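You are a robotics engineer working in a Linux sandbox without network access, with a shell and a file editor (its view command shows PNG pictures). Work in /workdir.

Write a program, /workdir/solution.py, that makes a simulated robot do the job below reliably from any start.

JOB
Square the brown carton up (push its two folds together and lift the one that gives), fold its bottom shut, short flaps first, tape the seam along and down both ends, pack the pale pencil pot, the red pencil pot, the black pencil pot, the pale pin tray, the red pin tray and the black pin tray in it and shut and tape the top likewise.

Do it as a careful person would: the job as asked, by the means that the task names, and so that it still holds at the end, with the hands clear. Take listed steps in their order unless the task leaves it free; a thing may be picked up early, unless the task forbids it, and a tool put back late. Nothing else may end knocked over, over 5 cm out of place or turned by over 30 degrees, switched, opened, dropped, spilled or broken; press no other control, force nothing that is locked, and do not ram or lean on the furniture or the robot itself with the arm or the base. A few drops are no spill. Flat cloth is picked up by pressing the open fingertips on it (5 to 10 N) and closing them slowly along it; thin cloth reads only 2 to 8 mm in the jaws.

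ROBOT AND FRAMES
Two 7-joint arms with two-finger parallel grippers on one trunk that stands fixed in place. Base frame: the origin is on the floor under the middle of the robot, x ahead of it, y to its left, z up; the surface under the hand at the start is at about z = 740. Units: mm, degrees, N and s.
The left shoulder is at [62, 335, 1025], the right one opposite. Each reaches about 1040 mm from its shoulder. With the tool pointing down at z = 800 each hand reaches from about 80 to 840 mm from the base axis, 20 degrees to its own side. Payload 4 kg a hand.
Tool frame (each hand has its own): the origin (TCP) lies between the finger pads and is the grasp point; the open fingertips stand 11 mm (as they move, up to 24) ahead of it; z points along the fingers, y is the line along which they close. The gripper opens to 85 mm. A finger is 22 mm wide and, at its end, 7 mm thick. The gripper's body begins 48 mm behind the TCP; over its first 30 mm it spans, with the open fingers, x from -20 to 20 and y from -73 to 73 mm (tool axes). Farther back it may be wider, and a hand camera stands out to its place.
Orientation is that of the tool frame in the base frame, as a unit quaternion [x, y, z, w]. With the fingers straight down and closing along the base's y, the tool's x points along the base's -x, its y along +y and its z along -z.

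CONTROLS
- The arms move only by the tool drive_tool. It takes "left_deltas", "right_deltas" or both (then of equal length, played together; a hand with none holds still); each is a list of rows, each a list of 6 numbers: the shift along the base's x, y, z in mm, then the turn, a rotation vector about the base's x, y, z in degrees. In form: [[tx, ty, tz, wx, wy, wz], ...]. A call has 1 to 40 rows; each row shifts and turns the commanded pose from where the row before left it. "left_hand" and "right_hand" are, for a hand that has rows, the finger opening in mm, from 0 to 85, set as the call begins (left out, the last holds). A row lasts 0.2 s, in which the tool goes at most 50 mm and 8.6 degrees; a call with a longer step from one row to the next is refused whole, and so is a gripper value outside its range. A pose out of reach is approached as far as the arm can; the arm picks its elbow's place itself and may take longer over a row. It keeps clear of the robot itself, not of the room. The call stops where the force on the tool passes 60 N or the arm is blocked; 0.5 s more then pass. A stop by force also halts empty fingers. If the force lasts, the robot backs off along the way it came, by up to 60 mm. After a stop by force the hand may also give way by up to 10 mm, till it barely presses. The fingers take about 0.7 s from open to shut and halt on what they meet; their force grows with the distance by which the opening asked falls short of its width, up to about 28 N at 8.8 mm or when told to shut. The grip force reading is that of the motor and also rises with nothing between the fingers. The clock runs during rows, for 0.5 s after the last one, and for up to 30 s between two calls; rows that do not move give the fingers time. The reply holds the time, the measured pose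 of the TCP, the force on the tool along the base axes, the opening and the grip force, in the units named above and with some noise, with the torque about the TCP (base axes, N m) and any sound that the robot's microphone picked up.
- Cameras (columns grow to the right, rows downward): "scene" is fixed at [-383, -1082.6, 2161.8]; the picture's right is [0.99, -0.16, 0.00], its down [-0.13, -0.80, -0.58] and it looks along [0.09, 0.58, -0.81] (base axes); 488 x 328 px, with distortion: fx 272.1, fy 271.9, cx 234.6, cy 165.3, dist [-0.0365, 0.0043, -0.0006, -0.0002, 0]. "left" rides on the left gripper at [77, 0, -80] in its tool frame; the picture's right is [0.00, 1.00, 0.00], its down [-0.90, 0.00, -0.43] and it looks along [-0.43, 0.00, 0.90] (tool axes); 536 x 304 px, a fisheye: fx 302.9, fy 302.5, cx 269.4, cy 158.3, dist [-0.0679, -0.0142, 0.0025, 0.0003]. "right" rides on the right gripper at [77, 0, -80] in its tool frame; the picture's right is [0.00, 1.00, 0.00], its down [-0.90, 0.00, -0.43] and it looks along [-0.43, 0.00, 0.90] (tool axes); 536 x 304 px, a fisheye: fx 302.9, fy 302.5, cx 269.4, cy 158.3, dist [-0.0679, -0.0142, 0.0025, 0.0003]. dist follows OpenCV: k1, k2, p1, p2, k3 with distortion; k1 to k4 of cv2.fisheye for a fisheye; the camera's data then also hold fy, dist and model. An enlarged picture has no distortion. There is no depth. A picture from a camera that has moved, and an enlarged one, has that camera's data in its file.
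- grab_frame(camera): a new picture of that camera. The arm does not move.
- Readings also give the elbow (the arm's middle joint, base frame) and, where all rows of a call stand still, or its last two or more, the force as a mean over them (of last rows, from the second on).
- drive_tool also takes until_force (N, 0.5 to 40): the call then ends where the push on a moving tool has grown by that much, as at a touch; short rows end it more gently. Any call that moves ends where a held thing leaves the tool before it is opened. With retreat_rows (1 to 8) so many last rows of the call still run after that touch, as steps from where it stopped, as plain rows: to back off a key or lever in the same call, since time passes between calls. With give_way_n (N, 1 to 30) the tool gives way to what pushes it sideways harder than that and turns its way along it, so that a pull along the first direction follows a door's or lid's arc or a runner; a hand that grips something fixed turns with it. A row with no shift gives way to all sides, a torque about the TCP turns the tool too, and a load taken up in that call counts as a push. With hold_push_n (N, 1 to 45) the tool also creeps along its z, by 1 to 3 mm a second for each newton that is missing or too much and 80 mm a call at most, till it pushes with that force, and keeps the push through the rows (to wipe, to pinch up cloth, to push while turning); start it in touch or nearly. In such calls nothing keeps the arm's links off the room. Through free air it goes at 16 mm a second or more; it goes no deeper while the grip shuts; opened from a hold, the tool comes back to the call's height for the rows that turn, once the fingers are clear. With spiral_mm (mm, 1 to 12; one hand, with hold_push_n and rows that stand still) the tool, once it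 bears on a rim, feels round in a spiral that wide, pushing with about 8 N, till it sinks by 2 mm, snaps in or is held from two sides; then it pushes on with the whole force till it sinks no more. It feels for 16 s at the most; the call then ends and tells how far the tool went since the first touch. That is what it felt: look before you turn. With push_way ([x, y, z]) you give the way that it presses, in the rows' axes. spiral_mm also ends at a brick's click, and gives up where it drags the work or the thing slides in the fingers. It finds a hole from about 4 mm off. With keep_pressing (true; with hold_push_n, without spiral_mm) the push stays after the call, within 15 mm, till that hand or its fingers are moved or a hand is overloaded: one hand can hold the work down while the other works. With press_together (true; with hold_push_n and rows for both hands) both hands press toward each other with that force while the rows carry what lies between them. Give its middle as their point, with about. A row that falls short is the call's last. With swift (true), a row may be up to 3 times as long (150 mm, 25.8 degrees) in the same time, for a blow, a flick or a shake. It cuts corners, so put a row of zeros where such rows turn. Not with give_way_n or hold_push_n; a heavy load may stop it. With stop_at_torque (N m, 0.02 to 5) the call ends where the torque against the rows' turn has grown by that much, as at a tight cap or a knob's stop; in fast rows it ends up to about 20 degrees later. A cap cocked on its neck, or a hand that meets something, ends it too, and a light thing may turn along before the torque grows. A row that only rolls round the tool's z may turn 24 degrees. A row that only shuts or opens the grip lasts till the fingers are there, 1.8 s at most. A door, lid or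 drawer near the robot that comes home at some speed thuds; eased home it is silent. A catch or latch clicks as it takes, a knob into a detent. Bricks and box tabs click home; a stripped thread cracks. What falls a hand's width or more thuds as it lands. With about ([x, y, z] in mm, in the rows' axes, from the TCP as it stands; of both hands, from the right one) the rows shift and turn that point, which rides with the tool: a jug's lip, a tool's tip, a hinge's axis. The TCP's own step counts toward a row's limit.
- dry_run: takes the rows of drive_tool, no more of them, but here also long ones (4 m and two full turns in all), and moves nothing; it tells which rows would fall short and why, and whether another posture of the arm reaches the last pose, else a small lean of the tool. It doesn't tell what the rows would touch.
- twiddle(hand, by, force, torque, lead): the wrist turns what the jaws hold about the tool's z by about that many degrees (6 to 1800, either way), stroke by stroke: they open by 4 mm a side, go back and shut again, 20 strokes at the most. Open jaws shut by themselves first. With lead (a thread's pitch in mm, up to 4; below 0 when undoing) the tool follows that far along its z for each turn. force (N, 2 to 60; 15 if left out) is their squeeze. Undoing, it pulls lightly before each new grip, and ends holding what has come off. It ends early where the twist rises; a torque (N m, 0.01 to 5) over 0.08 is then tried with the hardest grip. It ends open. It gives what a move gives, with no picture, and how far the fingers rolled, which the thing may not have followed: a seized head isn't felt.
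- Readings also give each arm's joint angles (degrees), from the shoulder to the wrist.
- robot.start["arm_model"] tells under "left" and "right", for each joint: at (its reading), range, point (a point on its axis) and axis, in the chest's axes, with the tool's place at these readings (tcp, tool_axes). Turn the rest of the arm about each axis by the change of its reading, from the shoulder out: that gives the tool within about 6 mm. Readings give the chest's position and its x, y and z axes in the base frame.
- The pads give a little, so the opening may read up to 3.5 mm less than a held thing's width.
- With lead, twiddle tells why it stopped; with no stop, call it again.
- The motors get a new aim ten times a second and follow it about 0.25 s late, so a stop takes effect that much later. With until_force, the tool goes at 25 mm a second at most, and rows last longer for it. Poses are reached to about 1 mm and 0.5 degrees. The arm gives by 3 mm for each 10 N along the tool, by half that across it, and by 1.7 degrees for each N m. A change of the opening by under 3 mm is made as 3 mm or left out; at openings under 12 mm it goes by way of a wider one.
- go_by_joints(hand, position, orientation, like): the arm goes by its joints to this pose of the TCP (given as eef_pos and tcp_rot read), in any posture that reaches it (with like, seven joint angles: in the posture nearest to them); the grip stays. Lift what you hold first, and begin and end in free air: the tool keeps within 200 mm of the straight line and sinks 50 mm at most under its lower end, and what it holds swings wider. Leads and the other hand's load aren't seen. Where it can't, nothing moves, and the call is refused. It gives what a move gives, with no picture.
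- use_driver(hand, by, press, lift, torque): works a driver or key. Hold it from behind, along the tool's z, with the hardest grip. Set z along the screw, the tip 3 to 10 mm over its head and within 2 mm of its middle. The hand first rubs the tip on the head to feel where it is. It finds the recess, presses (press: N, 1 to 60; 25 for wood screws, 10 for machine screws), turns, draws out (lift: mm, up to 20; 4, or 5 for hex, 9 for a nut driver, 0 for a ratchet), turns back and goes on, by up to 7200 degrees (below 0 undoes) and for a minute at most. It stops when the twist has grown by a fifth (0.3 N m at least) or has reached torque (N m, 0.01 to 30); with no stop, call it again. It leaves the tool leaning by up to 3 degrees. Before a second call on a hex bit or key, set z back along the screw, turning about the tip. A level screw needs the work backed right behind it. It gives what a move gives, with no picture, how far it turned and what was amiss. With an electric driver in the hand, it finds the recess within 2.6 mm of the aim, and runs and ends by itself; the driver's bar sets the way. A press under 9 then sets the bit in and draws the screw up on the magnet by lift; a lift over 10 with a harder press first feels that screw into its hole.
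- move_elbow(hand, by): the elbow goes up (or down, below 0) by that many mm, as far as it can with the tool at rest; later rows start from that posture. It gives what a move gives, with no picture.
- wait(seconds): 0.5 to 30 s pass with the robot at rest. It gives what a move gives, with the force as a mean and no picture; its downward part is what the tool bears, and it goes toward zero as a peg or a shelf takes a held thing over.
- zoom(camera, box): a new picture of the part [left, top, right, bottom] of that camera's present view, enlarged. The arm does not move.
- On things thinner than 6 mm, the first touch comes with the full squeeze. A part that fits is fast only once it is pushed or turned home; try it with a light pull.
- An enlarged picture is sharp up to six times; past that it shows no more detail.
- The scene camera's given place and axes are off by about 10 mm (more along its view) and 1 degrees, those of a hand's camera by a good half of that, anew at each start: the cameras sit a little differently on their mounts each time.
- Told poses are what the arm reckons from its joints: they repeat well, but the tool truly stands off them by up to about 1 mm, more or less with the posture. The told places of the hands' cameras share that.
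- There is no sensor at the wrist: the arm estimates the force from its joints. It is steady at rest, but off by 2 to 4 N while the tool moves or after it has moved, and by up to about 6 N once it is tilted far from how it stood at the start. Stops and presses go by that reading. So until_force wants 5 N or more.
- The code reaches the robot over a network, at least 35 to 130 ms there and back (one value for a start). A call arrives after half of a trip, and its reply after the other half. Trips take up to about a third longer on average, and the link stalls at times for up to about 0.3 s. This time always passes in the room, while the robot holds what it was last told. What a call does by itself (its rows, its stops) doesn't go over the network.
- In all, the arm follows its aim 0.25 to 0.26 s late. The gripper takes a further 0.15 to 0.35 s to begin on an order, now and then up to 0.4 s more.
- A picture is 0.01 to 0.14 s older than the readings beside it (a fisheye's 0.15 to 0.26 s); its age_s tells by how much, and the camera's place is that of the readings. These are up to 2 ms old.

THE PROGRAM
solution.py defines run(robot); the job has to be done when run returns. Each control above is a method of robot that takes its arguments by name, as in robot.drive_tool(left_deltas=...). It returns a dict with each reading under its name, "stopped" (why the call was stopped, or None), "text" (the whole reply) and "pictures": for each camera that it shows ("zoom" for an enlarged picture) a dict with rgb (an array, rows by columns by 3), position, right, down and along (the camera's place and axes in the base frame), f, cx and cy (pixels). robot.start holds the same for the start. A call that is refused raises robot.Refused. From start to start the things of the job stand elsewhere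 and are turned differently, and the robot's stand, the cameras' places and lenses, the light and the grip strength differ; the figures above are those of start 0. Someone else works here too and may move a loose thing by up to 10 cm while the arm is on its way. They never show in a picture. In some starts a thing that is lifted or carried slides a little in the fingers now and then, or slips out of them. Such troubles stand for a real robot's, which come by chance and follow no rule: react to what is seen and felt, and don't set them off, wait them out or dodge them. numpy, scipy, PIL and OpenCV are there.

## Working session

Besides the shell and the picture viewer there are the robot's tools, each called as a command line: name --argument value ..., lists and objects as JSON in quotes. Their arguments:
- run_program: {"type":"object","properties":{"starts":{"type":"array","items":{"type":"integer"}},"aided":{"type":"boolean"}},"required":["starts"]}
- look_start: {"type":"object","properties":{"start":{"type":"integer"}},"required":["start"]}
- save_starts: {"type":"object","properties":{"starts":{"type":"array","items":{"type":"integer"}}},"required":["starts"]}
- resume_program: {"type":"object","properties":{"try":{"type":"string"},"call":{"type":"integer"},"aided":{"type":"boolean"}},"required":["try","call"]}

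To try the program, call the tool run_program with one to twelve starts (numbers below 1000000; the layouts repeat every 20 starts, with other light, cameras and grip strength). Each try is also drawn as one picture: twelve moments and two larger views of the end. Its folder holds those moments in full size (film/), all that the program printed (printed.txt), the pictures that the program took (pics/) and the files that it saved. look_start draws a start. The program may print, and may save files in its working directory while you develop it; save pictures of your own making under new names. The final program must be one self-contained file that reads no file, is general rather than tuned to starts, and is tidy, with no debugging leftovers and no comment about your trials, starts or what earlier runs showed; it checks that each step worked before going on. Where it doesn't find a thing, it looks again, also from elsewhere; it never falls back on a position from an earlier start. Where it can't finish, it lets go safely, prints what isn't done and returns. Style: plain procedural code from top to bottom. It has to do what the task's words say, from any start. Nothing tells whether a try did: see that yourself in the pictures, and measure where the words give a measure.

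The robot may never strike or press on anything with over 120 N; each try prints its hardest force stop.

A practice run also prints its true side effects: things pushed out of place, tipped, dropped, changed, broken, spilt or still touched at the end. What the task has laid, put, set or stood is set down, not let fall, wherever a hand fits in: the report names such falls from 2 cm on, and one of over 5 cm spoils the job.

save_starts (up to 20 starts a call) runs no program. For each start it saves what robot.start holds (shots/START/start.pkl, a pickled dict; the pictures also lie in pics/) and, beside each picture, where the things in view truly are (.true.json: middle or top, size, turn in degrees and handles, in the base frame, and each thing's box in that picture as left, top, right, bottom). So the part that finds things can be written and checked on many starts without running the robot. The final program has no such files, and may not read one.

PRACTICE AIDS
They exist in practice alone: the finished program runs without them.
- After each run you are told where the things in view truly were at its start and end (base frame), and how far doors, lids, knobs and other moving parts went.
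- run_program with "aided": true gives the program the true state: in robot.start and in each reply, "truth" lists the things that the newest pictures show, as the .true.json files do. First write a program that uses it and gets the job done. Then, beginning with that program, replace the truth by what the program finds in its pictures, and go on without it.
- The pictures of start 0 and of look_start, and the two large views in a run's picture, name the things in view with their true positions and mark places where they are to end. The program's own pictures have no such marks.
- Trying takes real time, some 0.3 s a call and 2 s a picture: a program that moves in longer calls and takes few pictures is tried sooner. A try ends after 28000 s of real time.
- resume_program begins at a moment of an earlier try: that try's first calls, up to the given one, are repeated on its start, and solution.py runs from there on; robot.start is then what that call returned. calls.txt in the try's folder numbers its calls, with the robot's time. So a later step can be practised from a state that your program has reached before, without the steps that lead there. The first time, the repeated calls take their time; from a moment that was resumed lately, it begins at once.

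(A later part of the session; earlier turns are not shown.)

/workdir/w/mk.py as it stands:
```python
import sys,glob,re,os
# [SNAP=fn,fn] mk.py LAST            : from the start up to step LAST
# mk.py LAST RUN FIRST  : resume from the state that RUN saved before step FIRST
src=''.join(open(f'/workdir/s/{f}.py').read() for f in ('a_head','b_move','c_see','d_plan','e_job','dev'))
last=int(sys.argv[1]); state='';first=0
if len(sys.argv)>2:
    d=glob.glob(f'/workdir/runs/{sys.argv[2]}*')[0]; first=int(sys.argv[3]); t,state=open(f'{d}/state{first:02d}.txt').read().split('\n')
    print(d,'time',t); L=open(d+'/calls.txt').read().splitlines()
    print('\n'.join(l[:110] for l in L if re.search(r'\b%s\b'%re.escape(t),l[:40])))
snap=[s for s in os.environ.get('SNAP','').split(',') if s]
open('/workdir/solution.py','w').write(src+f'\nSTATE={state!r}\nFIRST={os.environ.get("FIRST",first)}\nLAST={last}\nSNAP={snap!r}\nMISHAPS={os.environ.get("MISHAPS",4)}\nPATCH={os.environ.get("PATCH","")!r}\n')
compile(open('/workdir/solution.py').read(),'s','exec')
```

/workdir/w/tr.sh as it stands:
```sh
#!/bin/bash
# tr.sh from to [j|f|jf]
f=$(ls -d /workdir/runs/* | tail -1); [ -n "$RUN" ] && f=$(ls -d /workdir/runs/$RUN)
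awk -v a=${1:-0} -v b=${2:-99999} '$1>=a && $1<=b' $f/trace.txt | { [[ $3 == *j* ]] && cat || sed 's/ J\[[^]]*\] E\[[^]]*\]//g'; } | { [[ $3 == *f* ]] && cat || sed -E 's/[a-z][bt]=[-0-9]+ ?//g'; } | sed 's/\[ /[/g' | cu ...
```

resume_program --try "074_start6" --call 461 --aided true

```text
start 6: the program ran to its end; ended at 1435 s after 60 calls; force stops 0; side effects: none; picture: runs/075_start6/film.png
truly, at the start (base frame, mm): brown carton middle [554.0, -135.0, 742.0], turned -114.0 degrees; pale pencil pot middle [470.0, 316.0, 775.0], turned 123.0 degrees; brown carton inside top [516.0, -118.0, 823.0], turned -114.0 degrees; red pencil pot middle [593.0, 303.0, 775.0], turned 141.0 degrees; black pencil pot middle [425.0, 182.0, 775.0], turned 172.0 degrees; pale pin tray middle [428.0, 88.0, 757.0], turned 42.0 degrees; red pin tray middle [537.0, 163.0, 757.0], turned 21.0 degrees; black pin tray middle [748.0, 122.0, 757.0], turned 135.0 degrees; brown carton left wall middle [567.0, -108.0, 748.0], turned to 2.0 degrees (shut 90.0, open 0.0); brown carton left bottom flap middle [489.0, -73.0, 748.0], turned to 0.0 degrees (shut 90.0, open 0.0); brown carton front bottom flap middle [473.0, -98.0, 742.0], turned to 0.0 degrees (shut 90.0, open 0.0); brown carton left top flap middle [644.0, -143.0, 748.0], turned to 0.0 degrees (shut 90.0, open 0.0); brown carton front top flap middle [635.0, -172.0, 742.0], turned to 0.0 degrees (shut 90.0, open 0.0); brown carton back wall middle [488.0, -281.0, 751.0], turned to 178.0 degrees (shut 90.0, open 0.0); brown carton back bottom flap middle [407.0, -244.0, 751.0], turned to 0.0 degrees (shut 90.0, open 0.0); brown carton back top flap middle [569.0, -317.0, 751.0], turned to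 0.0 degrees (shut 90.0, open 0.0)
truly, at the end (base frame, mm): brown carton middle [562.0, -251.0, 790.0], turned -69.0 degrees; red tape gun middle [576.0, -553.0, 769.0], turned 18.0 degrees
truly, parts that move: brown carton left wall turns from 90 (shut) to 0 (open) degrees: 2 at the start, 2 to 134.2 on the way, 88.2 at the end; brown carton left bottom flap turns from 90 (shut) to 0 (open) degrees: 0 at the start, 0 to 93.7 on the way, 89.7 at the end; brown carton front bottom flap turns from 90 (shut) to 0 (open) degrees: 0 at the start, 0 to 90.4 on the way, 90 at the end; brown carton left top flap turns from 90 (shut) to 0 (open) degrees: 0 at the start, 0 to 94.8 on the way, 90 at the end; brown carton front top flap turns from 90 (shut) to 0 (open) degrees: 0 at the start, -39.2 to 90.3 on the way, 90.3 at the end; brown carton back wall turns from 90 (shut) to 0 (open) degrees: 178 at the start, 45.8 to 178 on the way, 91.8 at the end; brown carton back bottom flap turns from 90 (shut) to 0 (open) degrees: 0 at the start, -4.1 to 90.3 on the way, 90 at the end; brown carton back top flap turns from 90 (shut) to 0 (open) degrees: 0 at the start, -38.1 to 90.4 on the way, 90.2 at the end
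DONE 1434.5
```

```bash
cd /workdir; RUN=075_start6 w/tr.sh 1340 1400 j | sed 's/|.*t90 \[/| [/' | cut -c1-170 | grep -E "turn_gun|release|take|slide"; FIRST=5 PATCH="now.outcomes=[]; now.lost='tape gun'; now.lost_at=np.array([600.,-670,800]); withdraw(); look_again(); slide_gun(handy_place()); grip_gun(50); name='inverted carton'; g=now.grip; p=on_taping_gun(np.array([560.,-560,TABLE+12]),heading(-20)[0],0,g); carry_gun([shifted(p,80*UP),p]); move({'right':[shifted(p,50*UP)]}); move({'right':[shifted(p,-20*UP)]},step=4,touch=5,give=30); let_go(); withdraw(); look_again(); bring_gun(now.gun_parking)" python3 w/mk.py 5 074_start18 5 | tail -1
```

```text
1342.6 take:3 R[504 -671 772] F[-2 0 1] g22 J[-34 51 7 82 -7 48 121] E[329 -514 1291] |[562 -251 790] y-69 t90
1346.0 slide_gun:6 R[485 -646 772] F[0 0 0] g22 J[-28 48 15 89 -15 45 94] E[335 -482 1304] | [536 -620 767] y45 t176
1348.5 release_gun:2 R[485 -646 772] F[0 -1 -1] g46 J[-28 48 15 89 -15 45 94] E[335 -482 1304] |[562 -251 790] y-69 t90
1349.9 release_gun:3 R[485 -646 842] F[0 -2 0] g46 J[-26 42 17 86 -14 54 93] E[311 -460 1337] |[562 -251 790] y-69 t90
1362.5 turn_gun_over:5 R[432 -696 770] F[0 -2 0] g46 J[-72 59 -9 82 -36 61 134] E[170 -675 1240] |[562 -251 790] y-69 t90
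1365.1 take:3 R[432 -696 770] F[-1 -2 0] g22 J[-72 59 -9 82 -36 61 134] E[170 -675 1240] |[562 -251 790] y-69 t90
1373.7 turn_gun_over:7 R[503 -625 1047] F[0 -1 -4] g22 J[-48 33 14 76 -48 87 -7] E[210 -508 1375] | [563 -610 928] y9 t88
1376.0 turn_gun_over:7 R[504 -625 1047] F[-1 -1 -4] g22 J[-43 34 23 76 -52 90 -63] E[230 -498 1371] | [525 -580 923] y45 t71
1384.4 turn_gun_over:8 R[431 -699 778] F[-2 -4 13] g22 J[-57 60 19 81 -57 76 -33] E[255 -638 1235] | [510 -597 773] y45 t6
1387.6 release_gun:2 R[431 -699 778] F[1 -1 0] g46 J[-57 60 19 81 -57 76 -33] E[255 -637 1236] |[562 -251 790] y-69 t90
1389.0 release_gun:3 R[432 -696 841] F[1 -3 0] g46 J[-55 52 20 82 -54 79 -38] E[246 -609 1279] |[562 -251 790] y-69 t90
72 232.1 s drive_tool
```

resume_program --try "074_start18" --call 170 --aided true

```text
start 18: the program crashed; ended at 614 s after 77 calls; force stops 0; side effects: tape gun is still touched; picture: runs/076_start18/film.png
truly, at the start (base frame, mm): brown carton middle [448.0, -280.0, 742.0], turned -71.0 degrees; pale pencil pot middle [447.0, 100.0, 775.0], turned -102.0 degrees; brown carton inside top [408.0, -294.0, 823.0], turned -71.0 degrees; red pencil pot middle [367.0, -94.0, 775.0], turned 169.0 degrees; black pencil pot middle [351.0, 47.0, 775.0], turned 20.0 degrees; pale pin tray middle [590.0, 93.0, 757.0], turned 57.0 degrees; red pin tray middle [460.0, -11.0, 757.0], turned 165.0 degrees; black pin tray middle [627.0, -115.0, 757.0], turned -147.0 degrees; brown carton back wall middle [500.0, -431.0, 751.0], turned to 178.0 degrees (shut 90.0, open 0.0); brown carton back bottom flap middle [417.0, -460.0, 751.0], turned to 0.0 degrees (shut 90.0, open 0.0); brown carton back top flap middle [584.0, -401.0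, 751.0], turned to 0.0 degrees (shut 90.0, open 0.0); brown carton left wall middle [438.0, -251.0, 748.0], turned to 2.0 degrees (shut 90.0, open 0.0); brown carton front bottom flap middle [364.0, -309.0, 742.0], turned to 0.0 degrees (shut 90.0, open 0.0); brown carton front top flap middle [531.0, -250.0, 742.0], turned to 0.0 degrees (shut 90.0, open 0.0); brown carton left bottom flap middle [357.0, -279.0, 748.0], turned to 0.0 degrees (shut 90.0, open 0.0); brown carton left top flap middle [518.0, -223.0, 748.0], turned to 0.0 degrees (shut 90.0, open 0.0)
truly, at the end (base frame, mm): brown carton middle [356.0, -343.0, 869.0], turned -83.0 degrees; pale pencil pot middle [447.0, 100.0, 775.0], turned -102.0 degrees; brown carton inside top [437.0, -333.0, 911.0], turned -83.0 degrees; red pencil pot middle [367.0, -94.0, 775.0], turned 169.0 degrees; black pencil pot middle [351.0, 47.0, 775.0], turned 20.0 degrees; pale pin tray middle [590.0, 93.0, 757.0], turned 57.0 degrees; red pin tray middle [460.0, -11.0, 757.0], turned 165.0 degrees; black pin tray middle [627.0, -115.0, 757.0], turned -147.0 degrees; red tape gun middle [417.0, -556.0, 974.0], turned -53.0 degrees; brown carton right bottom flap middle [446.0, -406.0, 915.0], turned to 87.9 degrees (shut 90.0, open 0.0); brown carton right wall middle [450.0, -446.0, 869.0], turned to 88.7 degrees (shut 90.0, open 0.0); brown carton front bottom flap middle [388.0, -339.0, 942.0], turned to 52.1 degrees (shut 90.0, open 0.0); brown carton back bottom flap middle [490.0, -331.0, 945.0], turned to 46.4 degrees (shut 90.0, open 0.0); brown carton right top flap middle [450.0, -446.0, 784.0], turned to -0.0 degrees (shut 90.0, open 0.0); brown carton left bottom flap middle [429.0, -264.0, 915.0],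 turned to 88.2 degrees (shut 90.0, open 0.0); brown carton back wall middle [519.0, -327.0, 869.0], turned to 91.3 degrees (shut 90.0, open 0.0)
truly, parts that move: brown carton back wall turns from 90 (shut) to 0 (open) degrees: 178 at the start, 45.8 to 178 on the way, 91.3 at the end; brown carton back bottom flap turns from 90 (shut) to 0 (open) degrees: 0 at the start, -4.5 to 90.3 on the way, 46.4 at the end; brown carton back top flap turns from 90 (shut) to 0 (open) degrees: 0 at the start, -0.6 to 1.5 on the way, 0.6 at the end; brown carton left wall turns from 90 (shut) to 0 (open) degrees: 2 at the start, 2 to 134.2 on the way, 88.7 at the end; brown carton front bottom flap turns from 90 (shut) to 0 (open) degrees: 0 at the start, 0 to 90.5 on the way, 52.1 at the end; brown carton front top flap turns from 90 (shut) to 0 (open) degrees: 0 at the start, -0.4 to 1.7 on the way, 0.7 at the end; brown carton left bottom flap turns from 90 (shut) to 0 (open) degrees: 0 at the start, 0 to 94.5 on the way, 88.2 at the end; brown carton left top flap turns from 90 (shut) to 0 (open) degrees: 0 at the start, 0 to 0 on the way, 0 at the end
Traceback (most recent call last):
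  File "solution.py", line 364, in travel
    move({hand: [raised(hand, path[0], height), path[0]] for hand, path in paths.items()},
    ~~~~^^^^^^^^^^^^^^^^^^^^^^^^^^^^^^^^^^^^^^^^^^^^^^^^^^^^^^^^^^^^^^^^^^^^^^^^^^^^^^^^^^
  File "solution.py", line 305, in move
    raise OutOfReach(f'the {missed[0]} hand did not get where it should')
<run_path>.OutOfReach: the right hand did not get where it should

During handling of the above exception, another exception occurred:

Traceback (most recent call last):
  File "solution.py", line 1906, in run
    exec(PATCH)
    ~~~~^^^^^^^
  File "<string>", line 1, in <module>
  File "solution.py", line 1805, in withdraw
    stand_by(hand)
    ~~~~~~~~^^^^^^
  File "solution.py", line 380, in stand_by
    travel({hand: [pose]})
    ~~~~~~^^^^^^^^^^^^^^^^
  File "solution.py", line 369, in travel
    travel(paths, gap, height, like, give, -np.inf)
    ~~~~~~^^^^^^^^^^^^^^^^^^^^^^^^^^^^^^^^^^^^^^^^^
  File "solution.py", line 364, in travel
    move({hand: [raised(hand, path[0], height), path[0]] for hand, path in paths.items()},
    ~~~~^^^^^^^^^^^^^^^^^^^^^^^^^^^^^^^^^^^^^^^^^^^^^^^^^^^^^^^^^^^^^^^^^^^^^^^^^^^^^^^^^^
  File "solution.py", line 305, in move
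    raise OutOfReach(f'the {missed[0]} hand did not get where it should')
<run_path>.OutOfReach: the right hand did not get where it should
```

```bash
cd /workdir; RUN=076_start18 w/tr.sh 500 620 j | sed 's/|.*t90 \[/| [/; s/|.*t90$//' | cut -c1-190 | grep -vE "shoot_from|come_near"; tail -12 runs/076_start18/log.txt | cut -c1-150
```

```text
502.9 stand_by:4 L[340 700 1100] F[0 1 1] g85 J[-21 26 54 72 -21 92 71] E[232 404 1402] 
514.8 go_by_joints:3 R[621 -646 1090] F[0 -3 -5] g85 J[4 22 47 94 -42 30 35] E[222 -327 1413] 
521.8 pull_gun_near:4 R[622 -647 832] F[1 -3 -3] g45 J[-52 49 -34 110 -42 -27 56] E[247 -584 1303] 
528.4 pull_gun_near:5 R[553 -606 878] F[-1 -1 -4] g45 J[-58 38 -39 124 -41 -30 51] E[193 -551 1358] 
541.5 go_by_joints:3 R[563 -676 1090] F[2 -2 -3] g85 J[-35 47 -3 27 2 106 128] E[308 -513 1311] 
545.6 grip_gun:7 R[596 -701 811] F[2 -2 0] g45 J[-36 59 -4 53 4 68 126] E[349 -547 1240] 
548.7 grip_gun:10 R[597 -701 771] F[2 -1 -1] g45 J[-36 62 -4 55 4 63 126] E[358 -553 1222] 
551.1 take:3 R[596 -701 771] F[2 0 -1] g22 J[-36 62 -4 55 4 63 126] E[357 -553 1222] 
555.3 slide_gun:6 R[554 -659 771] F[2 -2 -2] g22 J[-30 54 7 73 -6 53 83] E[353 -507 1269] | [578 -611 769] y45 t0
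557.7 release_gun:2 R[554 -659 771] F[2 -3 -2] g45 J[-30 54 7 73 -6 53 83] E[353 -507 1269] 
559.1 release_gun:3 R[554 -658 841] F[2 0 -1] g45 J[-30 49 7 70 -5 62 82] E[332 -495 1301] 
575.8 go_by_joints:3 R[511 -701 1090] F[0 -4 -2] g45 J[92 -66 89 53 -158 -90 -109] E[87 -710 1204] 
580.2 grip_gun:7 R[555 -657 810] F[1 -3 -1] g45 J[92 -91 94 74 -138 -64 -107] E[84 -750 1024] 
583.3 grip_gun:10 R[555 -658 772] F[1 -3 1] g45 J[92 -94 96 74 -136 -63 -106] E[86 -749 1001] 
585.9 take:3 R[555 -658 771] F[2 -2 -1] g22 J[92 -94 96 73 -136 -63 -105] E[88 -749 1001] 
593.0 carry_gun:3 R[380 -497 865] F[-1 -4 -9] g22 J[43 -108 119 133 -169 -18 -157] E[-223 -615 900] 
593.8 <module>:0 R[381 -497 834] F[0 -3 -8] g22 J[42 -111 123 130 -167 -20 -154] E[-222 -606 878] 
596.3 <module>:0 L[340 700 1100] F[-1 2 -1] g85 J[-20 26 56 72 -22 92 72] E[235 402 1401] R[381 -498 805] F[-3 -5 -5] g22 J[41 -114 125 127 -165 -23 -152] E[-220 -597 859] | [427 -513 822] y
598.9 let_go:3 R[382 -496 807] F[0 -5 -1] g42 J[42 -114 125 127 -165 -22 -152] E[-219 -599 861] 
600.5 withdraw:9 L[340 700 1140] F[0 2 0] g85 J[-22 26 55 65 -21 99 71] E[231 408 1402] 
601.5 withdraw:10 L[340 700 1140] F[0 2 0] g85 J[-22 26 55 65 -21 99 71] E[231 408 1401] 
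603.1 withdraw:9 R[381 -497 844] F[-2 -4 -7] g43 J[43 -110 121 131 -168 -19 -155] E[-222 -610 887] 
605.6 withdraw:10 R[380 -497 995] F[-2 -2 -8] g44 J[46 -95 98 141 -176 -12 -174] E[-223 -640 996] 
606.5 stand_by:4 L[341 700 1140] F[0 1 0] g85 J[-22 26 55 65 -21 99 71] E[231 408 1401] 
608.3 go_by_joints:3 L[340 700 1100] F[-1 1 1] g85 J[-33 22 32 72 -12 89 63] E[191 423 1414] 
609.5 stand_by:4 L[340 700 1101] F[0 1 1] g85 J[-33 22 32 72 -12 90 63] E[191 423 1414] 
610.3 stand_by:4 R[380 -497 997] F[-2 -2 -7] g44 J[46 -95 98 141 -176 -12 -174] E[-223 -640 993] 
610.3 REFUSED right [ 91.  -36.  107.   69. -145.  -97. -155.] it found no way there; nothing moved
610.3 REFUSED right [-84.   30.  -56.   69. -156.  -93. -147.] it found no way there; nothing moved
610.3 REFUSED right [-83.   29.  -53.   69. -157.  -92. -146.] it found no way there; nothing moved
610.3 REFUSED right [ 96.  -30.  124.   69. -156.  -93. -147.] it found no way there; nothing moved
610.3 REFUSED right [ 90.  -40.  100.   69. -140. -100. -159.] it found no way there; nothing moved
610.3 REFUSED right [ 91.  -36.  107.   69. -145.  -97. -155.] it found no way there; nothing moved
611.7 stand_by:4 R[380 -499 996] F[-2 -2 -6] g44 J[46 -94 97 140 -176 -14 -174] E[-223 -641 1002] 
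612.5 stand_by:4 R[380 -499 998] F[-2 -2 -6] g44 J[46 -94 97 140 -176 -14 -174] E[-223 -641 1003] 
612.5 REFUSED right [ 91.  -36.  107.   69. -145.  -97. -155.] it found no way there; nothing moved
612.5 REFUSED right [-84.   30.  -56.   69. -156.  -93. -147.] it found no way there; nothing moved
612.5 REFUSED right [-83.   29.  -53.   69. -157.  -92. -146.] it found no way there; nothing moved
612.5 REFUSED right [ 96.  -30.  124.   69. -156.  -93. -147.] it found no way there; nothing moved
612.5 REFUSED right [ 90.  -40.  100.   69. -140. -100. -159.] it found no way there; nothing moved
612.5 REFUSED right [ 91.  -36.  107.   69. -145.  -97. -155.] it found no way there; nothing moved
613.9 stand_by:4 R[380 -502 998] F[-1 -2 -7] g44 J[46 -93 97 139 -176 -15 -174] E[-223 -642 1008] 
  496 inverted carton [ 438 -333  -83    1   88   88   50   45    0    0    3    0] 0.98 err [0.9 1.6 0. ] rb=88 lb=88 fb=52 bb=46 rt=-0 lt=0 lw=89
  507 tape gun [ 645.6 -690.6   93.3] 0.98 err [1.6 1.4 0.3]
  507 tape gun [ 645.6 -690.6   93.3] 0.98 err [1.6 1.4 0.3]
  517 tape gun [ 646.  -691.7   93.2] 1.00 err [2.  0.3 0.2]
  535 tape gun [ 577.4 -650.4   93.5] 0.97 err [1.4 0.6 0.5]
  535 tape gun [ 577.4 -650.4   93.5] 0.97 err [1.4 0.6 0.5]
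  544 tape gun [ 576.2 -651.3   93.6] 0.96 err [ 0.2 -0.3  0.6]
  546 tape gun [ 576.2 -651.3   93.7] 0.99 err [ 0.2 -0.3  0.7]
  559 tape gun [ 577.3 -610.6   45.2] 0.97 err [-0.7  0.4  0.2]
  578 tape gun [ 577.9 -609.4   45.5] 0.94 err [-0.1  1.6  0.5]
  580 tape gun [ 578.2 -609.4   46. ] 0.93 err [0.2 1.6 1. ]
  586 height [  92  -94   96   73 -136  -63 -105] 862.75 
```

```bash
cd /workdir; RUN=073_start0 w/tr.sh 606 611 | cut -c1-200; FIRST=9 PATCH="now.outcomes=[]; now.lost='red pencil pot'; now.lost_at=pose_of('left')[0] if gap_of('left')<2 else pose_of('right')[0]; withdraw(); look_again()" python3 w/mk.py 10 073_start0 9 | tail -1
```

```text
610.1 shift_item:18 L[341 699 1100] F[0 0 1] g85 R[475 -322 1019] F[0 1 0] g0 |lw=90 [543 -378 790] y-90 t90 [333 -193 770] y65 t85 STOP stopped in row 22 (right hand): the held thing left the tool
202 593.6 s drive_tool
```

resume_program --try "073_start0" --call 210 --aided true

```text
start 0: the program ran to its end; ended at 806 s after 75 calls; force stops 0; side effects: none; picture: runs/077_start0/film.png
truly, at the start (base frame, mm): brown carton middle [473.0, -307.0, 742.0], turned -105.0 degrees; pale pencil pot middle [357.0, 175.0, 775.0], turned 55.0 degrees; brown carton inside top [432.0, -296.0, 823.0], turned -105.0 degrees; red pencil pot middle [357.0, 45.0, 775.0], turned -108.0 degrees; black pencil pot middle [603.0, 117.0, 775.0], turned -4.0 degrees; pale pin tray middle [345.0, -67.0, 757.0], turned -99.0 degrees; red pin tray middle [484.0, -78.0, 757.0], turned -170.0 degrees; black pin tray middle [511.0, 44.0, 757.0], turned -16.0 degrees; brown carton left wall middle [481.0, -278.0, 748.0], turned to 2.0 degrees (shut 90.0, open 0.0); brown carton left bottom flap middle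 [399.0, -256.0, 748.0], turned to 0.0 degrees (shut 90.0, open 0.0); brown carton front bottom flap middle [387.0, -284.0, 742.0], turned to 0.0 degrees (shut 90.0, open 0.0); brown carton back wall middle [431.0, -462.0, 751.0], turned to 178.0 degrees (shut 90.0, open 0.0); brown carton back bottom flap middle [345.0, -438.0, 751.0], turned to 0.0 degrees (shut 90.0, open 0.0); brown carton left top flap middle [563.0, -301.0, 748.0], turned to 0.0 degrees (shut 90.0, open 0.0); brown carton front top flap middle [558.0, -331.0, 742.0], turned to 0.0 degrees (shut 90.0, open 0.0); brown carton back top flap middle [516.0, -485.0, 751.0], turned to 0.0 degrees (shut 90.0, open 0.0)
truly, at the end (base frame, mm): brown carton middle [543.0, -378.0, 790.0], turned -90.0 degrees; pale pencil pot middle [505.0, -312.0, 782.0], turned 0.0 degrees; brown carton inside top [461.0, -378.0, 748.0], turned -90.0 degrees; red pencil pot middle [507.0, -376.0, 780.0], turned -90.0 degrees; black pencil pot middle [603.0, 117.0, 775.0], turned -4.0 degrees; pale pin tray middle [344.0, -65.0, 757.0], turned -100.0 degrees; red pin tray middle [484.0, -78.0, 757.0], turned -170.0 degrees; black pin tray middle [511.0, 44.0, 757.0], turned -16.0 degrees; brown carton front top flap middle [556.0, -378.0, 877.0], turned to -17.6 degrees (shut 90.0, open 0.0); brown carton right top flap middle [462.0, -490.0, 875.0], turned to -0.0 degrees (shut 90.0, open 0.0); brown carton back top flap middle [369.0, -379.0, 877.0], turned to -15.4 degrees (shut 90.0, open 0.0); brown carton left top flap middle [461.0, -267.0, 875.0], turned to 0.9 degrees (shut 90.0, open 0.0); brown carton right wall middle [461.0, -490.0, 790.0], turned to 89.8 degrees (shut 90.0, open 0.0); brown carton back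 wall middle [380.0, -379.0, 790.0], turned to 90.2 degrees (shut 90.0, open 0.0); brown carton left wall middle [461.0, -267.0, 790.0], turned to 89.8 degrees (shut 90.0, open 0.0); brown carton front bottom flap middle [503.0, -378.0, 742.0], turned to 90.0 degrees (shut 90.0, open 0.0)
truly, parts that move: brown carton left wall turns from 90 (shut) to 0 (open) degrees: 2 at the start, 2 to 134.3 on the way, 89.8 at the end; brown carton left bottom flap turns from 90 (shut) to 0 (open) degrees: 0 at the start, 0 to 93.6 on the way, 89.7 at the end; brown carton front bottom flap turns from 90 (shut) to 0 (open) degrees: 0 at the start, 0 to 90.4 on the way, 90 at the end; brown carton back wall turns from 90 (shut) to 0 (open) degrees: 178 at the start, 45.7 to 178 on the way, 90.2 at the end; brown carton back bottom flap turns from 90 (shut) to 0 (open) degrees: 0 at the start, -4 to 90.3 on the way, 90 at the end; brown carton left top flap turns from 90 (shut) to 0 (open) degrees: 0 at the start, 0 to 0.9 on the way, 0.9 at the end; brown carton front top flap turns from 90 (shut) to 0 (open) degrees: 0 at the start, -40.4 to 1.8 on the way, -17.6 at the end; brown carton back top flap turns from 90 (shut) to 0 (open) degrees: 0 at the start, -36.3 to 2.3 on the way, -15.4 at the end
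```

```bash
cd /workdir; cut -c1-120 runs/077_start0/log.txt | grep -E "red pencil|put|!!" | head -20; MISHAPS=8 python3 w/mk.py 18
```

```text
  664 red pencil pot [ 341.  -193.3 -121.2] 0.56 err [10.  -1.3 -0.2]
  664 red pencil pot [ 331.5 -191.5  -30.7   -0.    90.    -0. ] 1.00 err [0.5 0.5 0.3]
  664 red pencil pot [ 331.5 -191.5  -30.7   -0.    90.    -0. ] 1.00 err [0.5 0.5 0.3]
9 pack the red pencil pot t 664.5
  678 red pencil pot [ 330.4 -190.   -31.     0.    90.    -0. ] 1.00 err [-0.6  2.  -0. ]
  714 red pencil pot [341.4 123.3  29.9   0.   90.    0. ] 1.00 err [-0.6  1.3 -0.1]
  714 red pencil pot [341.4 123.3  29.9   0.   90.    0. ] 1.00 err [-0.6  1.3 -0.1]
  721 red pencil pot [342.7 123.1  29.5   0.   90.    0. ] 1.00 err [ 0.7  1.1 -0.5]
  756 red pencil pot [ 341.6  120.2 -119.8] 1.00 err [-0.4  1.2  0.2]
  756 red pencil pot [ 341.6  120.2 -119.8] 1.00 err [-0.4  1.2  0.2]
  775 red pencil pot [ 341.8  118.6 -119.8] 1.00 err [-0.2 -0.4  0.2]
  776 red pencil pot [ 341.6  118.7 -119.8] 1.00 err [-0.4 -0.3  0.2]
  800 put  2.80 F [ 2.3 -2.2  0.2] [ 1.4  0.2 -1.5]
```

run_program --starts '[22,25,27,28,31,33,34,36,26,37,38,23]' --aided true

```text
start 22: the program ran to its end; ended at 1117 s after 435 calls; force stops 0; side effects: carton left top is still touched; picture: runs/078_start22/film.png
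truly, at the start (base frame, mm): brown carton middle [504.0, -306.0, 742.0], turned -107.0 degrees; pale pencil pot middle [535.0, -93.0, 775.0], turned 177.0 degrees; brown carton inside top [464.0, -294.0, 823.0], turned -107.0 degrees; red pencil pot middle [612.0, -90.0, 775.0], turned -3.0 degrees; black pencil pot middle [374.0, 14.0, 775.0], turned -6.0 degrees; pale pin tray middle [432.0, -80.0, 757.0], turned -145.0 degrees; red pin tray middle [495.0, 113.0, 757.0], turned 23.0 degrees; black pin tray middle [646.0, 167.0, 757.0], turned 43.0 degrees; brown carton left wall middle [513.0, -277.0, 748.0], turned to 2.0 degrees (shut 90.0, open 0.0); brown carton left top flap middle [594.0, -301.0, 748.0], turned to 0.0 degrees (shut 90.0, open 0.0); brown carton front top flap middle [590.0, -331.0, 742.0], turned to 0.0 degrees (shut 90.0, open 0.0); brown carton left bottom flap middle [432.0, -253.0, 748.0], turned to 0.0 degrees (shut 90.0, open 0.0); brown carton front bottom flap middle [419.0, -280.0, 742.0], turned to 0.0 degrees (shut 90.0, open 0.0); brown carton back wall middle [459.0, -459.0, 751.0], turned to 178.0 degrees (shut 90.0, open 0.0); brown carton back top flap middle [544.0, -484.0, 751.0], turned to 0.0 degrees (shut 90.0, open 0.0); brown carton back bottom flap middle [374.0, -434.0, 751.0], turned to 0.0 degrees (shut 90.0, open 0.0)
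truly, at the end (base frame, mm): brown carton middle [474.0, -379.0, 790.0], turned -91.0 degrees; pale pencil pot middle [439.0, -319.0, 782.0], turned -91.0 degrees; red pencil pot middle [438.0, -375.0, 779.0], turned -1.0 degrees; black pencil pot middle [438.0, -446.0, 782.0], turned 179.0 degrees; pale pin tray middle [365.0, -316.0, 764.0], turned 179.0 degrees; red pin tray middle [364.0, -376.0, 760.0], turned 1.0 degrees; brown carton left top flap middle [394.0, -309.0, 834.0], turned to 89.7 degrees (shut 90.0, open 0.0); brown carton left wall middle [394.0, -268.0, 790.0], turned to 88.3 degrees (shut 90.0, open 0.0); brown carton back top flap middle [311.0, -381.0, 879.0], turned to 1.1 degrees (shut 90.0, open 0.0); brown carton left bottom flap middle [394.0, -309.0, 745.0], turned to 89.7 degrees (shut 90.0, open 0.0); brown carton back wall middle [311.0, -381.0, 790.0], turned to 91.7 degrees (shut 90.0, open 0.0); brown carton front top flap middle [485.0, -379.0, 877.0], turned to -15.9 degrees (shut 90.0, open 0.0); brown carton right top flap middle [390.0, -459.0, 857.0], turned to 55.2 degrees (shut 90.0, open 0.0); brown carton front bottom flap middle [434.0, -379.0, 742.0], turned to 90.0 degrees (shut 90.0, open 0.0); brown carton right wall middle [391.0, -492.0, 790.0], turned to 88.3 degrees (shut 90.0, open 0.0); red tape gun middle [496.0, -693.0, 769.0], turned -1.0 degrees
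truly, parts that move: brown carton left wall turns from 90 (shut) to 0 (open) degrees: 2 at the start, 2 to 133.8 on the way, 88.3 at the end; brown carton left top flap turns from 90 (shut) to 0 (open) degrees: 0 at the start, 0 to 94.1 on the way, 89.7 at the end; brown carton front top flap turns from 90 (shut) to 0 (open) degrees: 0 at the start, -37.4 to 1.5 on the way, -15.9 at the end; brown carton left bottom flap turns from 90 (shut) to 0 (open) degrees: 0 at the start, 0 to 94 on the way, 89.7 at the end; brown carton front bottom flap turns from 90 (shut) to 0 (open) degrees: 0 at the start, 0 to 90.4 on the way, 90 at the end; brown carton back wall turns from 90 (shut) to 0 (open) degrees: 178 at the start, 46.2 to 178 on the way, 91.7 at the end; brown carton back top flap turns from 90 (shut) to 0 (open) degrees: 0 at the start, -39.3 to 1.2 on the way, 1.1 at the end; brown carton back bottom flap turns from 90 (shut) to 0 (open) degrees: 0 at the start, -3.9 to 90.3 on the way, 90 at the end
914 fold_flaps:1571>fold_long:1559 a long flap has not come down
959 fold_flaps:1571>fold_long:1559 a long flap has not come down
1012 fold_flaps:1571>fold_long:1559 a long flap has not come down
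1064 fold_flaps:1571>fold_long:1559 a long flap has not come down
1117 fold_flaps:1571>fold_long:1559 a long flap has not come down
GAVE UP at 14 fold its top shut

start 25: the program ran to its end; ended at 1291 s after 532 calls; force stops 0; side effects: none; picture: runs/078_start25/film.png
truly, at the start (base frame, mm): brown carton middle [373.0, -55.0, 742.0], turned -90.0 degrees; pale pencil pot middle [498.0, 364.0, 775.0], turned 46.0 degrees; brown carton inside top [331.0, -55.0, 823.0], turned -90.0 degrees; red pencil pot middle [409.0, 317.0, 775.0], turned 32.0 degrees; black pencil pot middle [312.0, 293.0, 775.0], turned 23.0 degrees; pale pin tray middle [268.0, 160.0, 757.0], turned -118.0 degrees; red pin tray middle [415.0, 140.0, 757.0], turned -15.0 degrees; black pin tray middle [583.0, 216.0, 757.0], turned 24.0 degrees; brown carton left wall middle [373.0, -25.0, 748.0], turned to 2.0 degrees (shut 90.0, open 0.0); brown carton left top flap middle [458.0, -25.0, 748.0], turned to 0.0 degrees (shut 90.0, open 0.0); brown carton left bottom flap middle [288.0, -25.0, 748.0], turned to 0.0 degrees (shut 90.0, open 0.0); brown carton front top flap middle [462.0, -55.0, 742.0], turned to 0.0 degrees (shut 90.0, open 0.0); brown carton front bottom flap middle [284.0, -55.0, 742.0], turned to 0.0 degrees (shut 90.0, open 0.0); paper label middle [496.0, 770.0, 816.0], turned -90.0 degrees; brown carton back wall middle [373.0, -215.0, 751.0], turned to 178.0 degrees (shut 90.0, open 0.0); label feeder middle [549.0, 770.0, 777.0], turned -90.0 degrees
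truly, at the end (base frame, mm): brown carton middle [505.0, -210.0, 790.0], turned -70.0 degrees; paper label middle [496.0, 770.0, 816.0], turned -90.0 degrees; peen hammer middle [278.0, 762.0, 788.0], turned -90.0 degrees; label feeder middle [549.0, 770.0, 777.0], turned -90.0 degrees; red tape gun middle [392.0, -470.0, 769.0], turned 10.0 degrees
truly, parts that move: brown carton left wall turns from 90 (shut) to 0 (open) degrees: 2 at the start, 2 to 133.7 on the way, 89 at the end; brown carton left top flap turns from 90 (shut) to 0 (open) degrees: 0 at the start, 0 to 93.9 on the way, 90 at the end; brown carton left bottom flap turns from 90 (shut) to 0 (open) degrees: 0 at the start, 0 to 93.7 on the way, 89.7 at the end; brown carton front top flap turns from 90 (shut) to 0 (open) degrees: 0 at the start, -36 to 90.3 on the way, 90.3 at the end; brown carton front bottom flap turns from 90 (shut) to 0 (open) degrees: 0 at the start, 0 to 90.4 on the way, 90 at the end; brown carton back wall turns from 90 (shut) to 0 (open) degrees: 178 at the start, 46.3 to 178 on the way, 91 at the end; brown carton back top flap turns from 90 (shut) to 0 (open) degrees: 0 at the start, -40.6 to 90.5 on the way, 90.1 at the end; brown carton back bottom flap turns from 90 (shut) to 0 (open) degrees: 0 at the start, -4 to 90.3 on the way, 90 at the end
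591 pack:1760>shift_item:1721>move:290>check_hold:262 the pale pencil pot has slipped out of the fingers
771 pack:1760>shift_item:1714 the black pencil pot is no longer under the hand
906 pack:1760>shift_item:1721>move:290>check_hold:262 the red pin tray has slipped out of the fingers
DONE 1291.0

start 27: the program ran to its end; ended at 1204 s after 460 calls; force stops 0; side effects: none; picture: runs/078_start27/film.png
truly, at the start (base frame, mm): brown carton middle [349.0, -135.0, 742.0], turned -73.0 degrees; pale pencil pot middle [384.0, 294.0, 775.0], turned -53.0 degrees; brown carton inside top [308.0, -147.0, 823.0], turned -73.0 degrees; red pencil pot middle [576.0, 346.0, 775.0], turned -66.0 degrees; black pencil pot middle [497.0, 120.0, 775.0], turned 90.0 degrees; pale pin tray middle [399.0, 75.0, 757.0], turned -81.0 degrees; red pin tray middle [339.0, 194.0, 757.0], turned -88.0 degrees; black pin tray middle [618.0, 173.0, 757.0], turned 113.0 degrees; brown carton left top flap middle [421.0, -81.0, 748.0], turned to 0.0 degrees (shut 90.0, open 0.0); brown carton front top flap middle [434.0, -109.0, 742.0], turned to 0.0 degrees (shut 90.0, open 0.0); brown carton left wall middle [340.0, -106.0, 748.0], turned to 2.0 degrees (shut 90.0, open 0.0); brown carton back top flap middle [480.0, -262.0, 751.0], turned to 0.0 degrees (shut 90.0, open 0.0); brown carton back wall middle [395.0, -288.0, 751.0], turned to 178.0 degrees (shut 90.0, open 0.0); brown carton left bottom flap middle [259.0, -130.0, 748.0], turned to 0.0 degrees (shut 90.0, open 0.0); brown carton front bottom flap middle [264.0, -160.0, 742.0], turned to 0.0 degrees (shut 90.0, open 0.0); leaflet middle [761.0, -166.0, 873.0], turned -94.0 degrees
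truly, at the end (base frame, mm): brown carton middle [534.0, -253.0, 790.0], turned -71.0 degrees; peen hammer middle [328.0, 712.0, 788.0], turned -90.0 degrees; paper label middle [546.0, 720.0, 816.0], turned -90.0 degrees; label feeder middle [599.0, 720.0, 777.0], turned -90.0 degrees; red tape gun middle [555.0, -547.0, 769.0], turned 8.0 degrees
truly, parts that move: brown carton left top flap turns from 90 (shut) to 0 (open) degrees: 0 at the start, 0 to 94.2 on the way, 90 at the end; brown carton front top flap turns from 90 (shut) to 0 (open) degrees: 0 at the start, -37.9 to 90.3 on the way, 90.3 at the end; brown carton left wall turns from 90 (shut) to 0 (open) degrees: 2 at the start, 2 to 133.3 on the way, 88.7 at the end; brown carton back top flap turns from 90 (shut) to 0 (open) degrees: 0 at the start, -38.1 to 90.4 on the way, 90.2 at the end; brown carton back wall turns from 90 (shut) to 0 (open) degrees: 178 at the start, 46.7 to 178 on the way, 91.3 at the end; brown carton left bottom flap turns from 90 (shut) to 0 (open) degrees: 0 at the start, 0 to 93.8 on the way, 89.7 at the end; brown carton front bottom flap turns from 90 (shut) to 0 (open) degrees: 0 at the start, 0 to 90.4 on the way, 90 at the end; brown carton back bottom flap turns from 90 (shut) to 0 (open) degrees: 0 at the start, -4.3 to 90.3 on the way, 90 at the end
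908 pack:1760>shift_item:1721>move:290>check_hold:262 the black pin tray has slipped out of the fingers heard: thud
DONE 1204.0

start 28: the program ran to its end; ended at 1407 s after 522 calls; force stops 0; side effects: none; picture: runs/078_start28/film.png
truly, at the start (base frame, mm): brown carton middle [346.0, -215.0, 742.0], turned -74.0 degrees; pale pencil pot middle [528.0, 208.0, 775.0], turned 137.0 degrees; brown carton inside top [306.0, -227.0, 823.0], turned -74.0 degrees; red pencil pot middle [618.0, -43.0, 775.0], turned 40.0 degrees; black pencil pot middle [351.0, 46.0, 775.0], turned 90.0 degrees; pale pin tray middle [291.0, 139.0, 757.0], turned 102.0 degrees; red pin tray middle [473.0, 45.0, 757.0], turned -133.0 degrees; black pin tray middle [640.0, 100.0, 757.0], turned -176.0 degrees; leaflet middle [689.0, -332.0, 873.0], turned -90.0 degrees; brown carton back top flap middle [476.0, -344.0, 751.0], turned to 0.0 degrees (shut 90.0, open 0.0); brown carton back wall middle [390.0, -369.0, 751.0], turned to 178.0 degrees (shut 90.0, open 0.0); brown carton front top flap middle [431.0, -190.0, 742.0], turned to 0.0 degrees (shut 90.0, open 0.0); brown carton left top flap middle [419.0, -162.0, 748.0], turned to 0.0 degrees (shut 90.0, open 0.0); brown carton back bottom flap middle [305.0, -393.0, 751.0], turned to 0.0 degrees (shut 90.0, open 0.0); brown carton left wall middle [338.0, -186.0, 748.0], turned to 2.0 degrees (shut 90.0, open 0.0); brown carton front bottom flap middle [261.0, -240.0, 742.0], turned to 0.0 degrees (shut 90.0, open 0.0)
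truly, at the end (base frame, mm): brown carton middle [547.0, -327.0, 790.0], turned -81.0 degrees; peen hammer middle [328.0, 562.0, 788.0], turned -90.0 degrees; red tape gun middle [484.0, -660.0, 769.0], turned 11.0 degrees; paper label middle [546.0, 570.0, 816.0], turned -90.0 degrees; brown carton right top flap middle [478.0, -412.0, 834.0], turned to 89.9 degrees (shut 90.0, open 0.0); brown carton right wall middle [485.0, -452.0, 790.0], turned to 89.1 degrees (shut 90.0, open 0.0); label feeder middle [599.0, 570.0, 777.0], turned -90.0 degrees; brown carton back top flap middle [426.0, -350.0, 838.0], turned to 90.1 degrees (shut 90.0, open 0.0)
truly, parts that move: brown carton back top flap turns from 90 (shut) to 0 (open) degrees: 0 at the start, -38.8 to 90.4 on the way, 90.1 at the end; brown carton back wall turns from 90 (shut) to 0 (open) degrees: 178 at the start, 46 to 178 on the way, 90.9 at the end; brown carton front top flap turns from 90 (shut) to 0 (open) degrees: 0 at the start, -37.7 to 90.3 on the way, 90.2 at the end; brown carton left top flap turns from 90 (shut) to 0 (open) degrees: 0 at the start, 0 to 94.2 on the way, 89.9 at the end; brown carton back bottom flap turns from 90 (shut) to 0 (open) degrees: 0 at the start, -3.2 to 90.3 on the way, 90 at the end; brown carton left wall turns from 90 (shut) to 0 (open) degrees: 2 at the start, 2 to 134 on the way, 89.1 at the end; brown carton front bottom flap turns from 90 (shut) to 0 (open) degrees: 0 at the start, 0 to 90.4 on the way, 90 at the end; brown carton left bottom flap turns from 90 (shut) to 0 (open) degrees: 0 at the start, 0 to 94.1 on the way, 89.7 at the end
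263 tape_seam:1677>lay_tape:1638>carry_gun:1410>move:290>check_hold:262 the tape gun has slipped out of the fingers
506 tape_seam:1677>lay_tape:1652>press:1633 the roller does not find the carton
DONE 1407.5

start 31: the program ran to its end; ended at 1076 s after 409 calls; force stops 0; side effects: none; picture: runs/078_start31/film.png
truly, at the start (base frame, mm): brown carton middle [414.0, -229.0, 742.0], turned -100.0 degrees; pale pencil pot middle [227.0, 113.0, 775.0], turned 98.0 degrees; brown carton inside top [372.0, -222.0, 823.0], turned -100.0 degrees; red pencil pot middle [459.0, 10.0, 775.0], turned 152.0 degrees; black pencil pot middle [535.0, 145.0, 775.0], turned 62.0 degrees; pale pin tray middle [418.0, 167.0, 757.0], turned 126.0 degrees; red pin tray middle [247.0, -26.0, 757.0], turned -104.0 degrees; black pin tray middle [574.0, -9.0, 757.0], turned -3.0 degrees; brown carton back top flap middle [475.0, -401.0, 751.0], turned to 0.0 degrees (shut 90.0, open 0.0); leaflet middle [707.0, -335.0, 873.0], turned -90.0 degrees; brown carton back wall middle [387.0, -386.0, 751.0], turned to 178.0 degrees (shut 90.0, open 0.0); brown carton front top flap middle [501.0, -243.0, 742.0], turned to 0.0 degrees (shut 90.0, open 0.0); brown carton left top flap middle [503.0, -213.0, 748.0], turned to 0.0 degrees (shut 90.0, open 0.0); brown carton left wall middle [419.0, -199.0, 748.0], turned to 2.0 degrees (shut 90.0, open 0.0); brown carton back bottom flap middle [300.0, -372.0, 751.0], turned to 0.0 degrees (shut 90.0, open 0.0); brown carton front bottom flap middle [326.0, -214.0, 742.0], turned to 0.0 degrees (shut 90.0, open 0.0)
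truly, at the end (base frame, mm): brown carton middle [518.0, -305.0, 790.0], turned -79.0 degrees; peen hammer middle [278.0, 562.0, 788.0], turned -90.0 degrees; red tape gun middle [393.0, -669.0, 769.0], turned 10.0 degrees; paper label middle [496.0, 570.0, 816.0], turned -90.0 degrees; label feeder middle [549.0, 570.0, 777.0], turned -90.0 degrees; brown carton right top flap middle [451.0, -392.0, 834.0], turned to 90.0 degrees (shut 90.0, open 0.0); brown carton right wall middle [459.0, -432.0, 790.0], turned to 89.1 degrees (shut 90.0, open 0.0)
truly, parts that move: brown carton back top flap turns from 90 (shut) to 0 (open) degrees: 0 at the start, -34.3 to 90.5 on the way, 90.2 at the end; brown carton back wall turns from 90 (shut) to 0 (open) degrees: 178 at the start, 47 to 178 on the way, 90.9 at the end; brown carton front top flap turns from 90 (shut) to 0 (open) degrees: 0 at the start, -43.2 to 90.3 on the way, 90.3 at the end; brown carton left top flap turns from 90 (shut) to 0 (open) degrees: 0 at the start, 0 to 94.3 on the way, 90 at the end; brown carton left wall turns from 90 (shut) to 0 (open) degrees: 2 at the start, 2 to 133 on the way, 89.1 at the end; brown carton back bottom flap turns from 90 (shut) to 0 (open) degrees: 0 at the start, -3.8 to 90.3 on the way, 90 at the end; brown carton front bottom flap turns from 90 (shut) to 0 (open) degrees: 0 at the start, 0 to 90.4 on the way, 90 at the end; brown carton left bottom flap turns from 90 (shut) to 0 (open) degrees: 0 at the start, 0 to 94.4 on the way, 89.7 at the end
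DONE 1076.3

start 33: the program ran to its end; ended at 1259 s after 490 calls; force stops 0; side effects: none; picture: runs/078_start33/film.png
truly, at the start (base frame, mm): brown carton middle [369.0, -77.0, 742.0], turned -78.0 degrees; pale pencil pot middle [414.0, 231.0, 775.0], turned 64.0 degrees; brown carton inside top [328.0, -86.0, 823.0], turned -78.0 degrees; red pencil pot middle [601.0, 335.0, 775.0], turned -49.0 degrees; black pencil pot middle [516.0, 229.0, 775.0], turned 90.0 degrees; pale pin tray middle [350.0, 115.0, 757.0], turned -107.0 degrees; red pin tray middle [477.0, 131.0, 757.0], turned -136.0 degrees; black pin tray middle [638.0, 198.0, 757.0], turned -10.0 degrees; brown carton back top flap middle [490.0, -215.0, 751.0], turned to 0.0 degrees (shut 90.0, open 0.0); brown carton front top flap middle [456.0, -58.0, 742.0], turned to 0.0 degrees (shut 90.0, open 0.0); brown carton left top flap middle [445.0, -30.0, 748.0], turned to 0.0 degrees (shut 90.0, open 0.0); brown carton back wall middle [403.0, -234.0, 751.0], turned to 178.0 degrees (shut 90.0, open 0.0); brown carton left wall middle [362.0, -48.0, 748.0], turned to 2.0 degrees (shut 90.0, open 0.0); leaflet middle [801.0, -104.0, 873.0], turned -92.0 degrees; brown carton back bottom flap middle [316.0, -252.0, 751.0], turned to 0.0 degrees (shut 90.0, open 0.0); red tape gun middle [450.0, -389.0, 769.0], turned -8.0 degrees
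truly, at the end (base frame, mm): brown carton middle [547.0, -144.0, 790.0], turned -62.0 degrees; peen hammer middle [328.0, 762.0, 788.0], turned -90.0 degrees; label feeder middle [599.0, 770.0, 777.0], turned -90.0 degrees
truly, parts that move: brown carton back top flap turns from 90 (shut) to 0 (open) degrees: 0 at the start, -38 to 90.4 on the way, 90.1 at the end; brown carton front top flap turns from 90 (shut) to 0 (open) degrees: 0 at the start, -39.1 to 90.3 on the way, 90.3 at the end; brown carton left top flap turns from 90 (shut) to 0 (open) degrees: 0 at the start, 0 to 93.9 on the way, 90 at the end; brown carton back wall turns from 90 (shut) to 0 (open) degrees: 178 at the start, 45.9 to 178 on the way, 91.6 at the end; brown carton left wall turns from 90 (shut) to 0 (open) degrees: 2 at the start, 2 to 134.1 on the way, 88.4 at the end; brown carton back bottom flap turns from 90 (shut) to 0 (open) degrees: 0 at the start, -2.2 to 90.3 on the way, 90 at the end; brown carton left bottom flap turns from 90 (shut) to 0 (open) degrees: 0 at the start, 0 to 93.8 on the way, 89.7 at the end; brown carton front bottom flap turns from 90 (shut) to 0 (open) degrees: 0 at the start, 0 to 90.4 on the way, 90 at the end
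DONE 1259.4

start 34: the program ran to its end; ended at 1301 s after 491 calls; force stops 0; side effects: none; picture: runs/078_start34/film.png
truly, at the start (base frame, mm): brown carton middle [365.0, -180.0, 742.0], turned -98.0 degrees; pale pencil pot middle [258.0, 233.0, 775.0], turned 136.0 degrees; brown carton inside top [324.0, -173.0, 823.0], turned -98.0 degrees; red pencil pot middle [450.0, 117.0, 775.0], turned -104.0 degrees; black pencil pot middle [346.0, 183.0, 775.0], turned -20.0 degrees; pale pin tray middle [253.0, 109.0, 757.0], turned 95.0 degrees; red pin tray middle [434.0, 5.0, 757.0], turned -104.0 degrees; black pin tray middle [455.0, 245.0, 757.0], turned 73.0 degrees; leaflet middle [653.0, -150.0, 873.0], turned -87.0 degrees; brown carton left top flap middle [454.0, -162.0, 748.0], turned to 0.0 degrees (shut 90.0, open 0.0); brown carton front top flap middle [453.0, -193.0, 742.0], turned to 0.0 degrees (shut 90.0, open 0.0); brown carton left wall middle [370.0, -150.0, 748.0], turned to 2.0 degrees (shut 90.0, open 0.0); brown carton back top flap middle [430.0, -351.0, 751.0], turned to 0.0 degrees (shut 90.0, open 0.0); brown carton back wall middle [342.0, -338.0, 751.0], turned to 178.0 degrees (shut 90.0, open 0.0); brown carton left bottom flap middle [286.0, -137.0, 748.0], turned to 0.0 degrees (shut 90.0, open 0.0); brown carton front bottom flap middle [277.0, -166.0, 742.0], turned to 0.0 degrees (shut 90.0, open 0.0)
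truly, at the end (base frame, mm): brown carton middle [444.0, -359.0, 790.0], turned -90.0 degrees; paper label middle [496.0, 670.0, 816.0], turned -90.0 degrees; peen hammer middle [278.0, 662.0, 788.0], turned -90.0 degrees; brown carton right top flap middle [361.0, -432.0, 834.0], turned to 89.9 degrees (shut 90.0, open 0.0); brown carton right wall middle [362.0, -473.0, 790.0], turned to 88.7 degrees (shut 90.0, open 0.0); label feeder middle [549.0, 670.0, 777.0], turned -90.0 degrees; red tape gun middle [484.0, -583.0, 769.0], turned 21.0 degrees; brown carton back top flap middle [321.0, -363.0, 838.0], turned to 90.2 degrees (shut 90.0, open 0.0); brown carton front top flap middle [403.0, -359.0, 838.0], turned to 90.2 degrees (shut 90.0, open 0.0)
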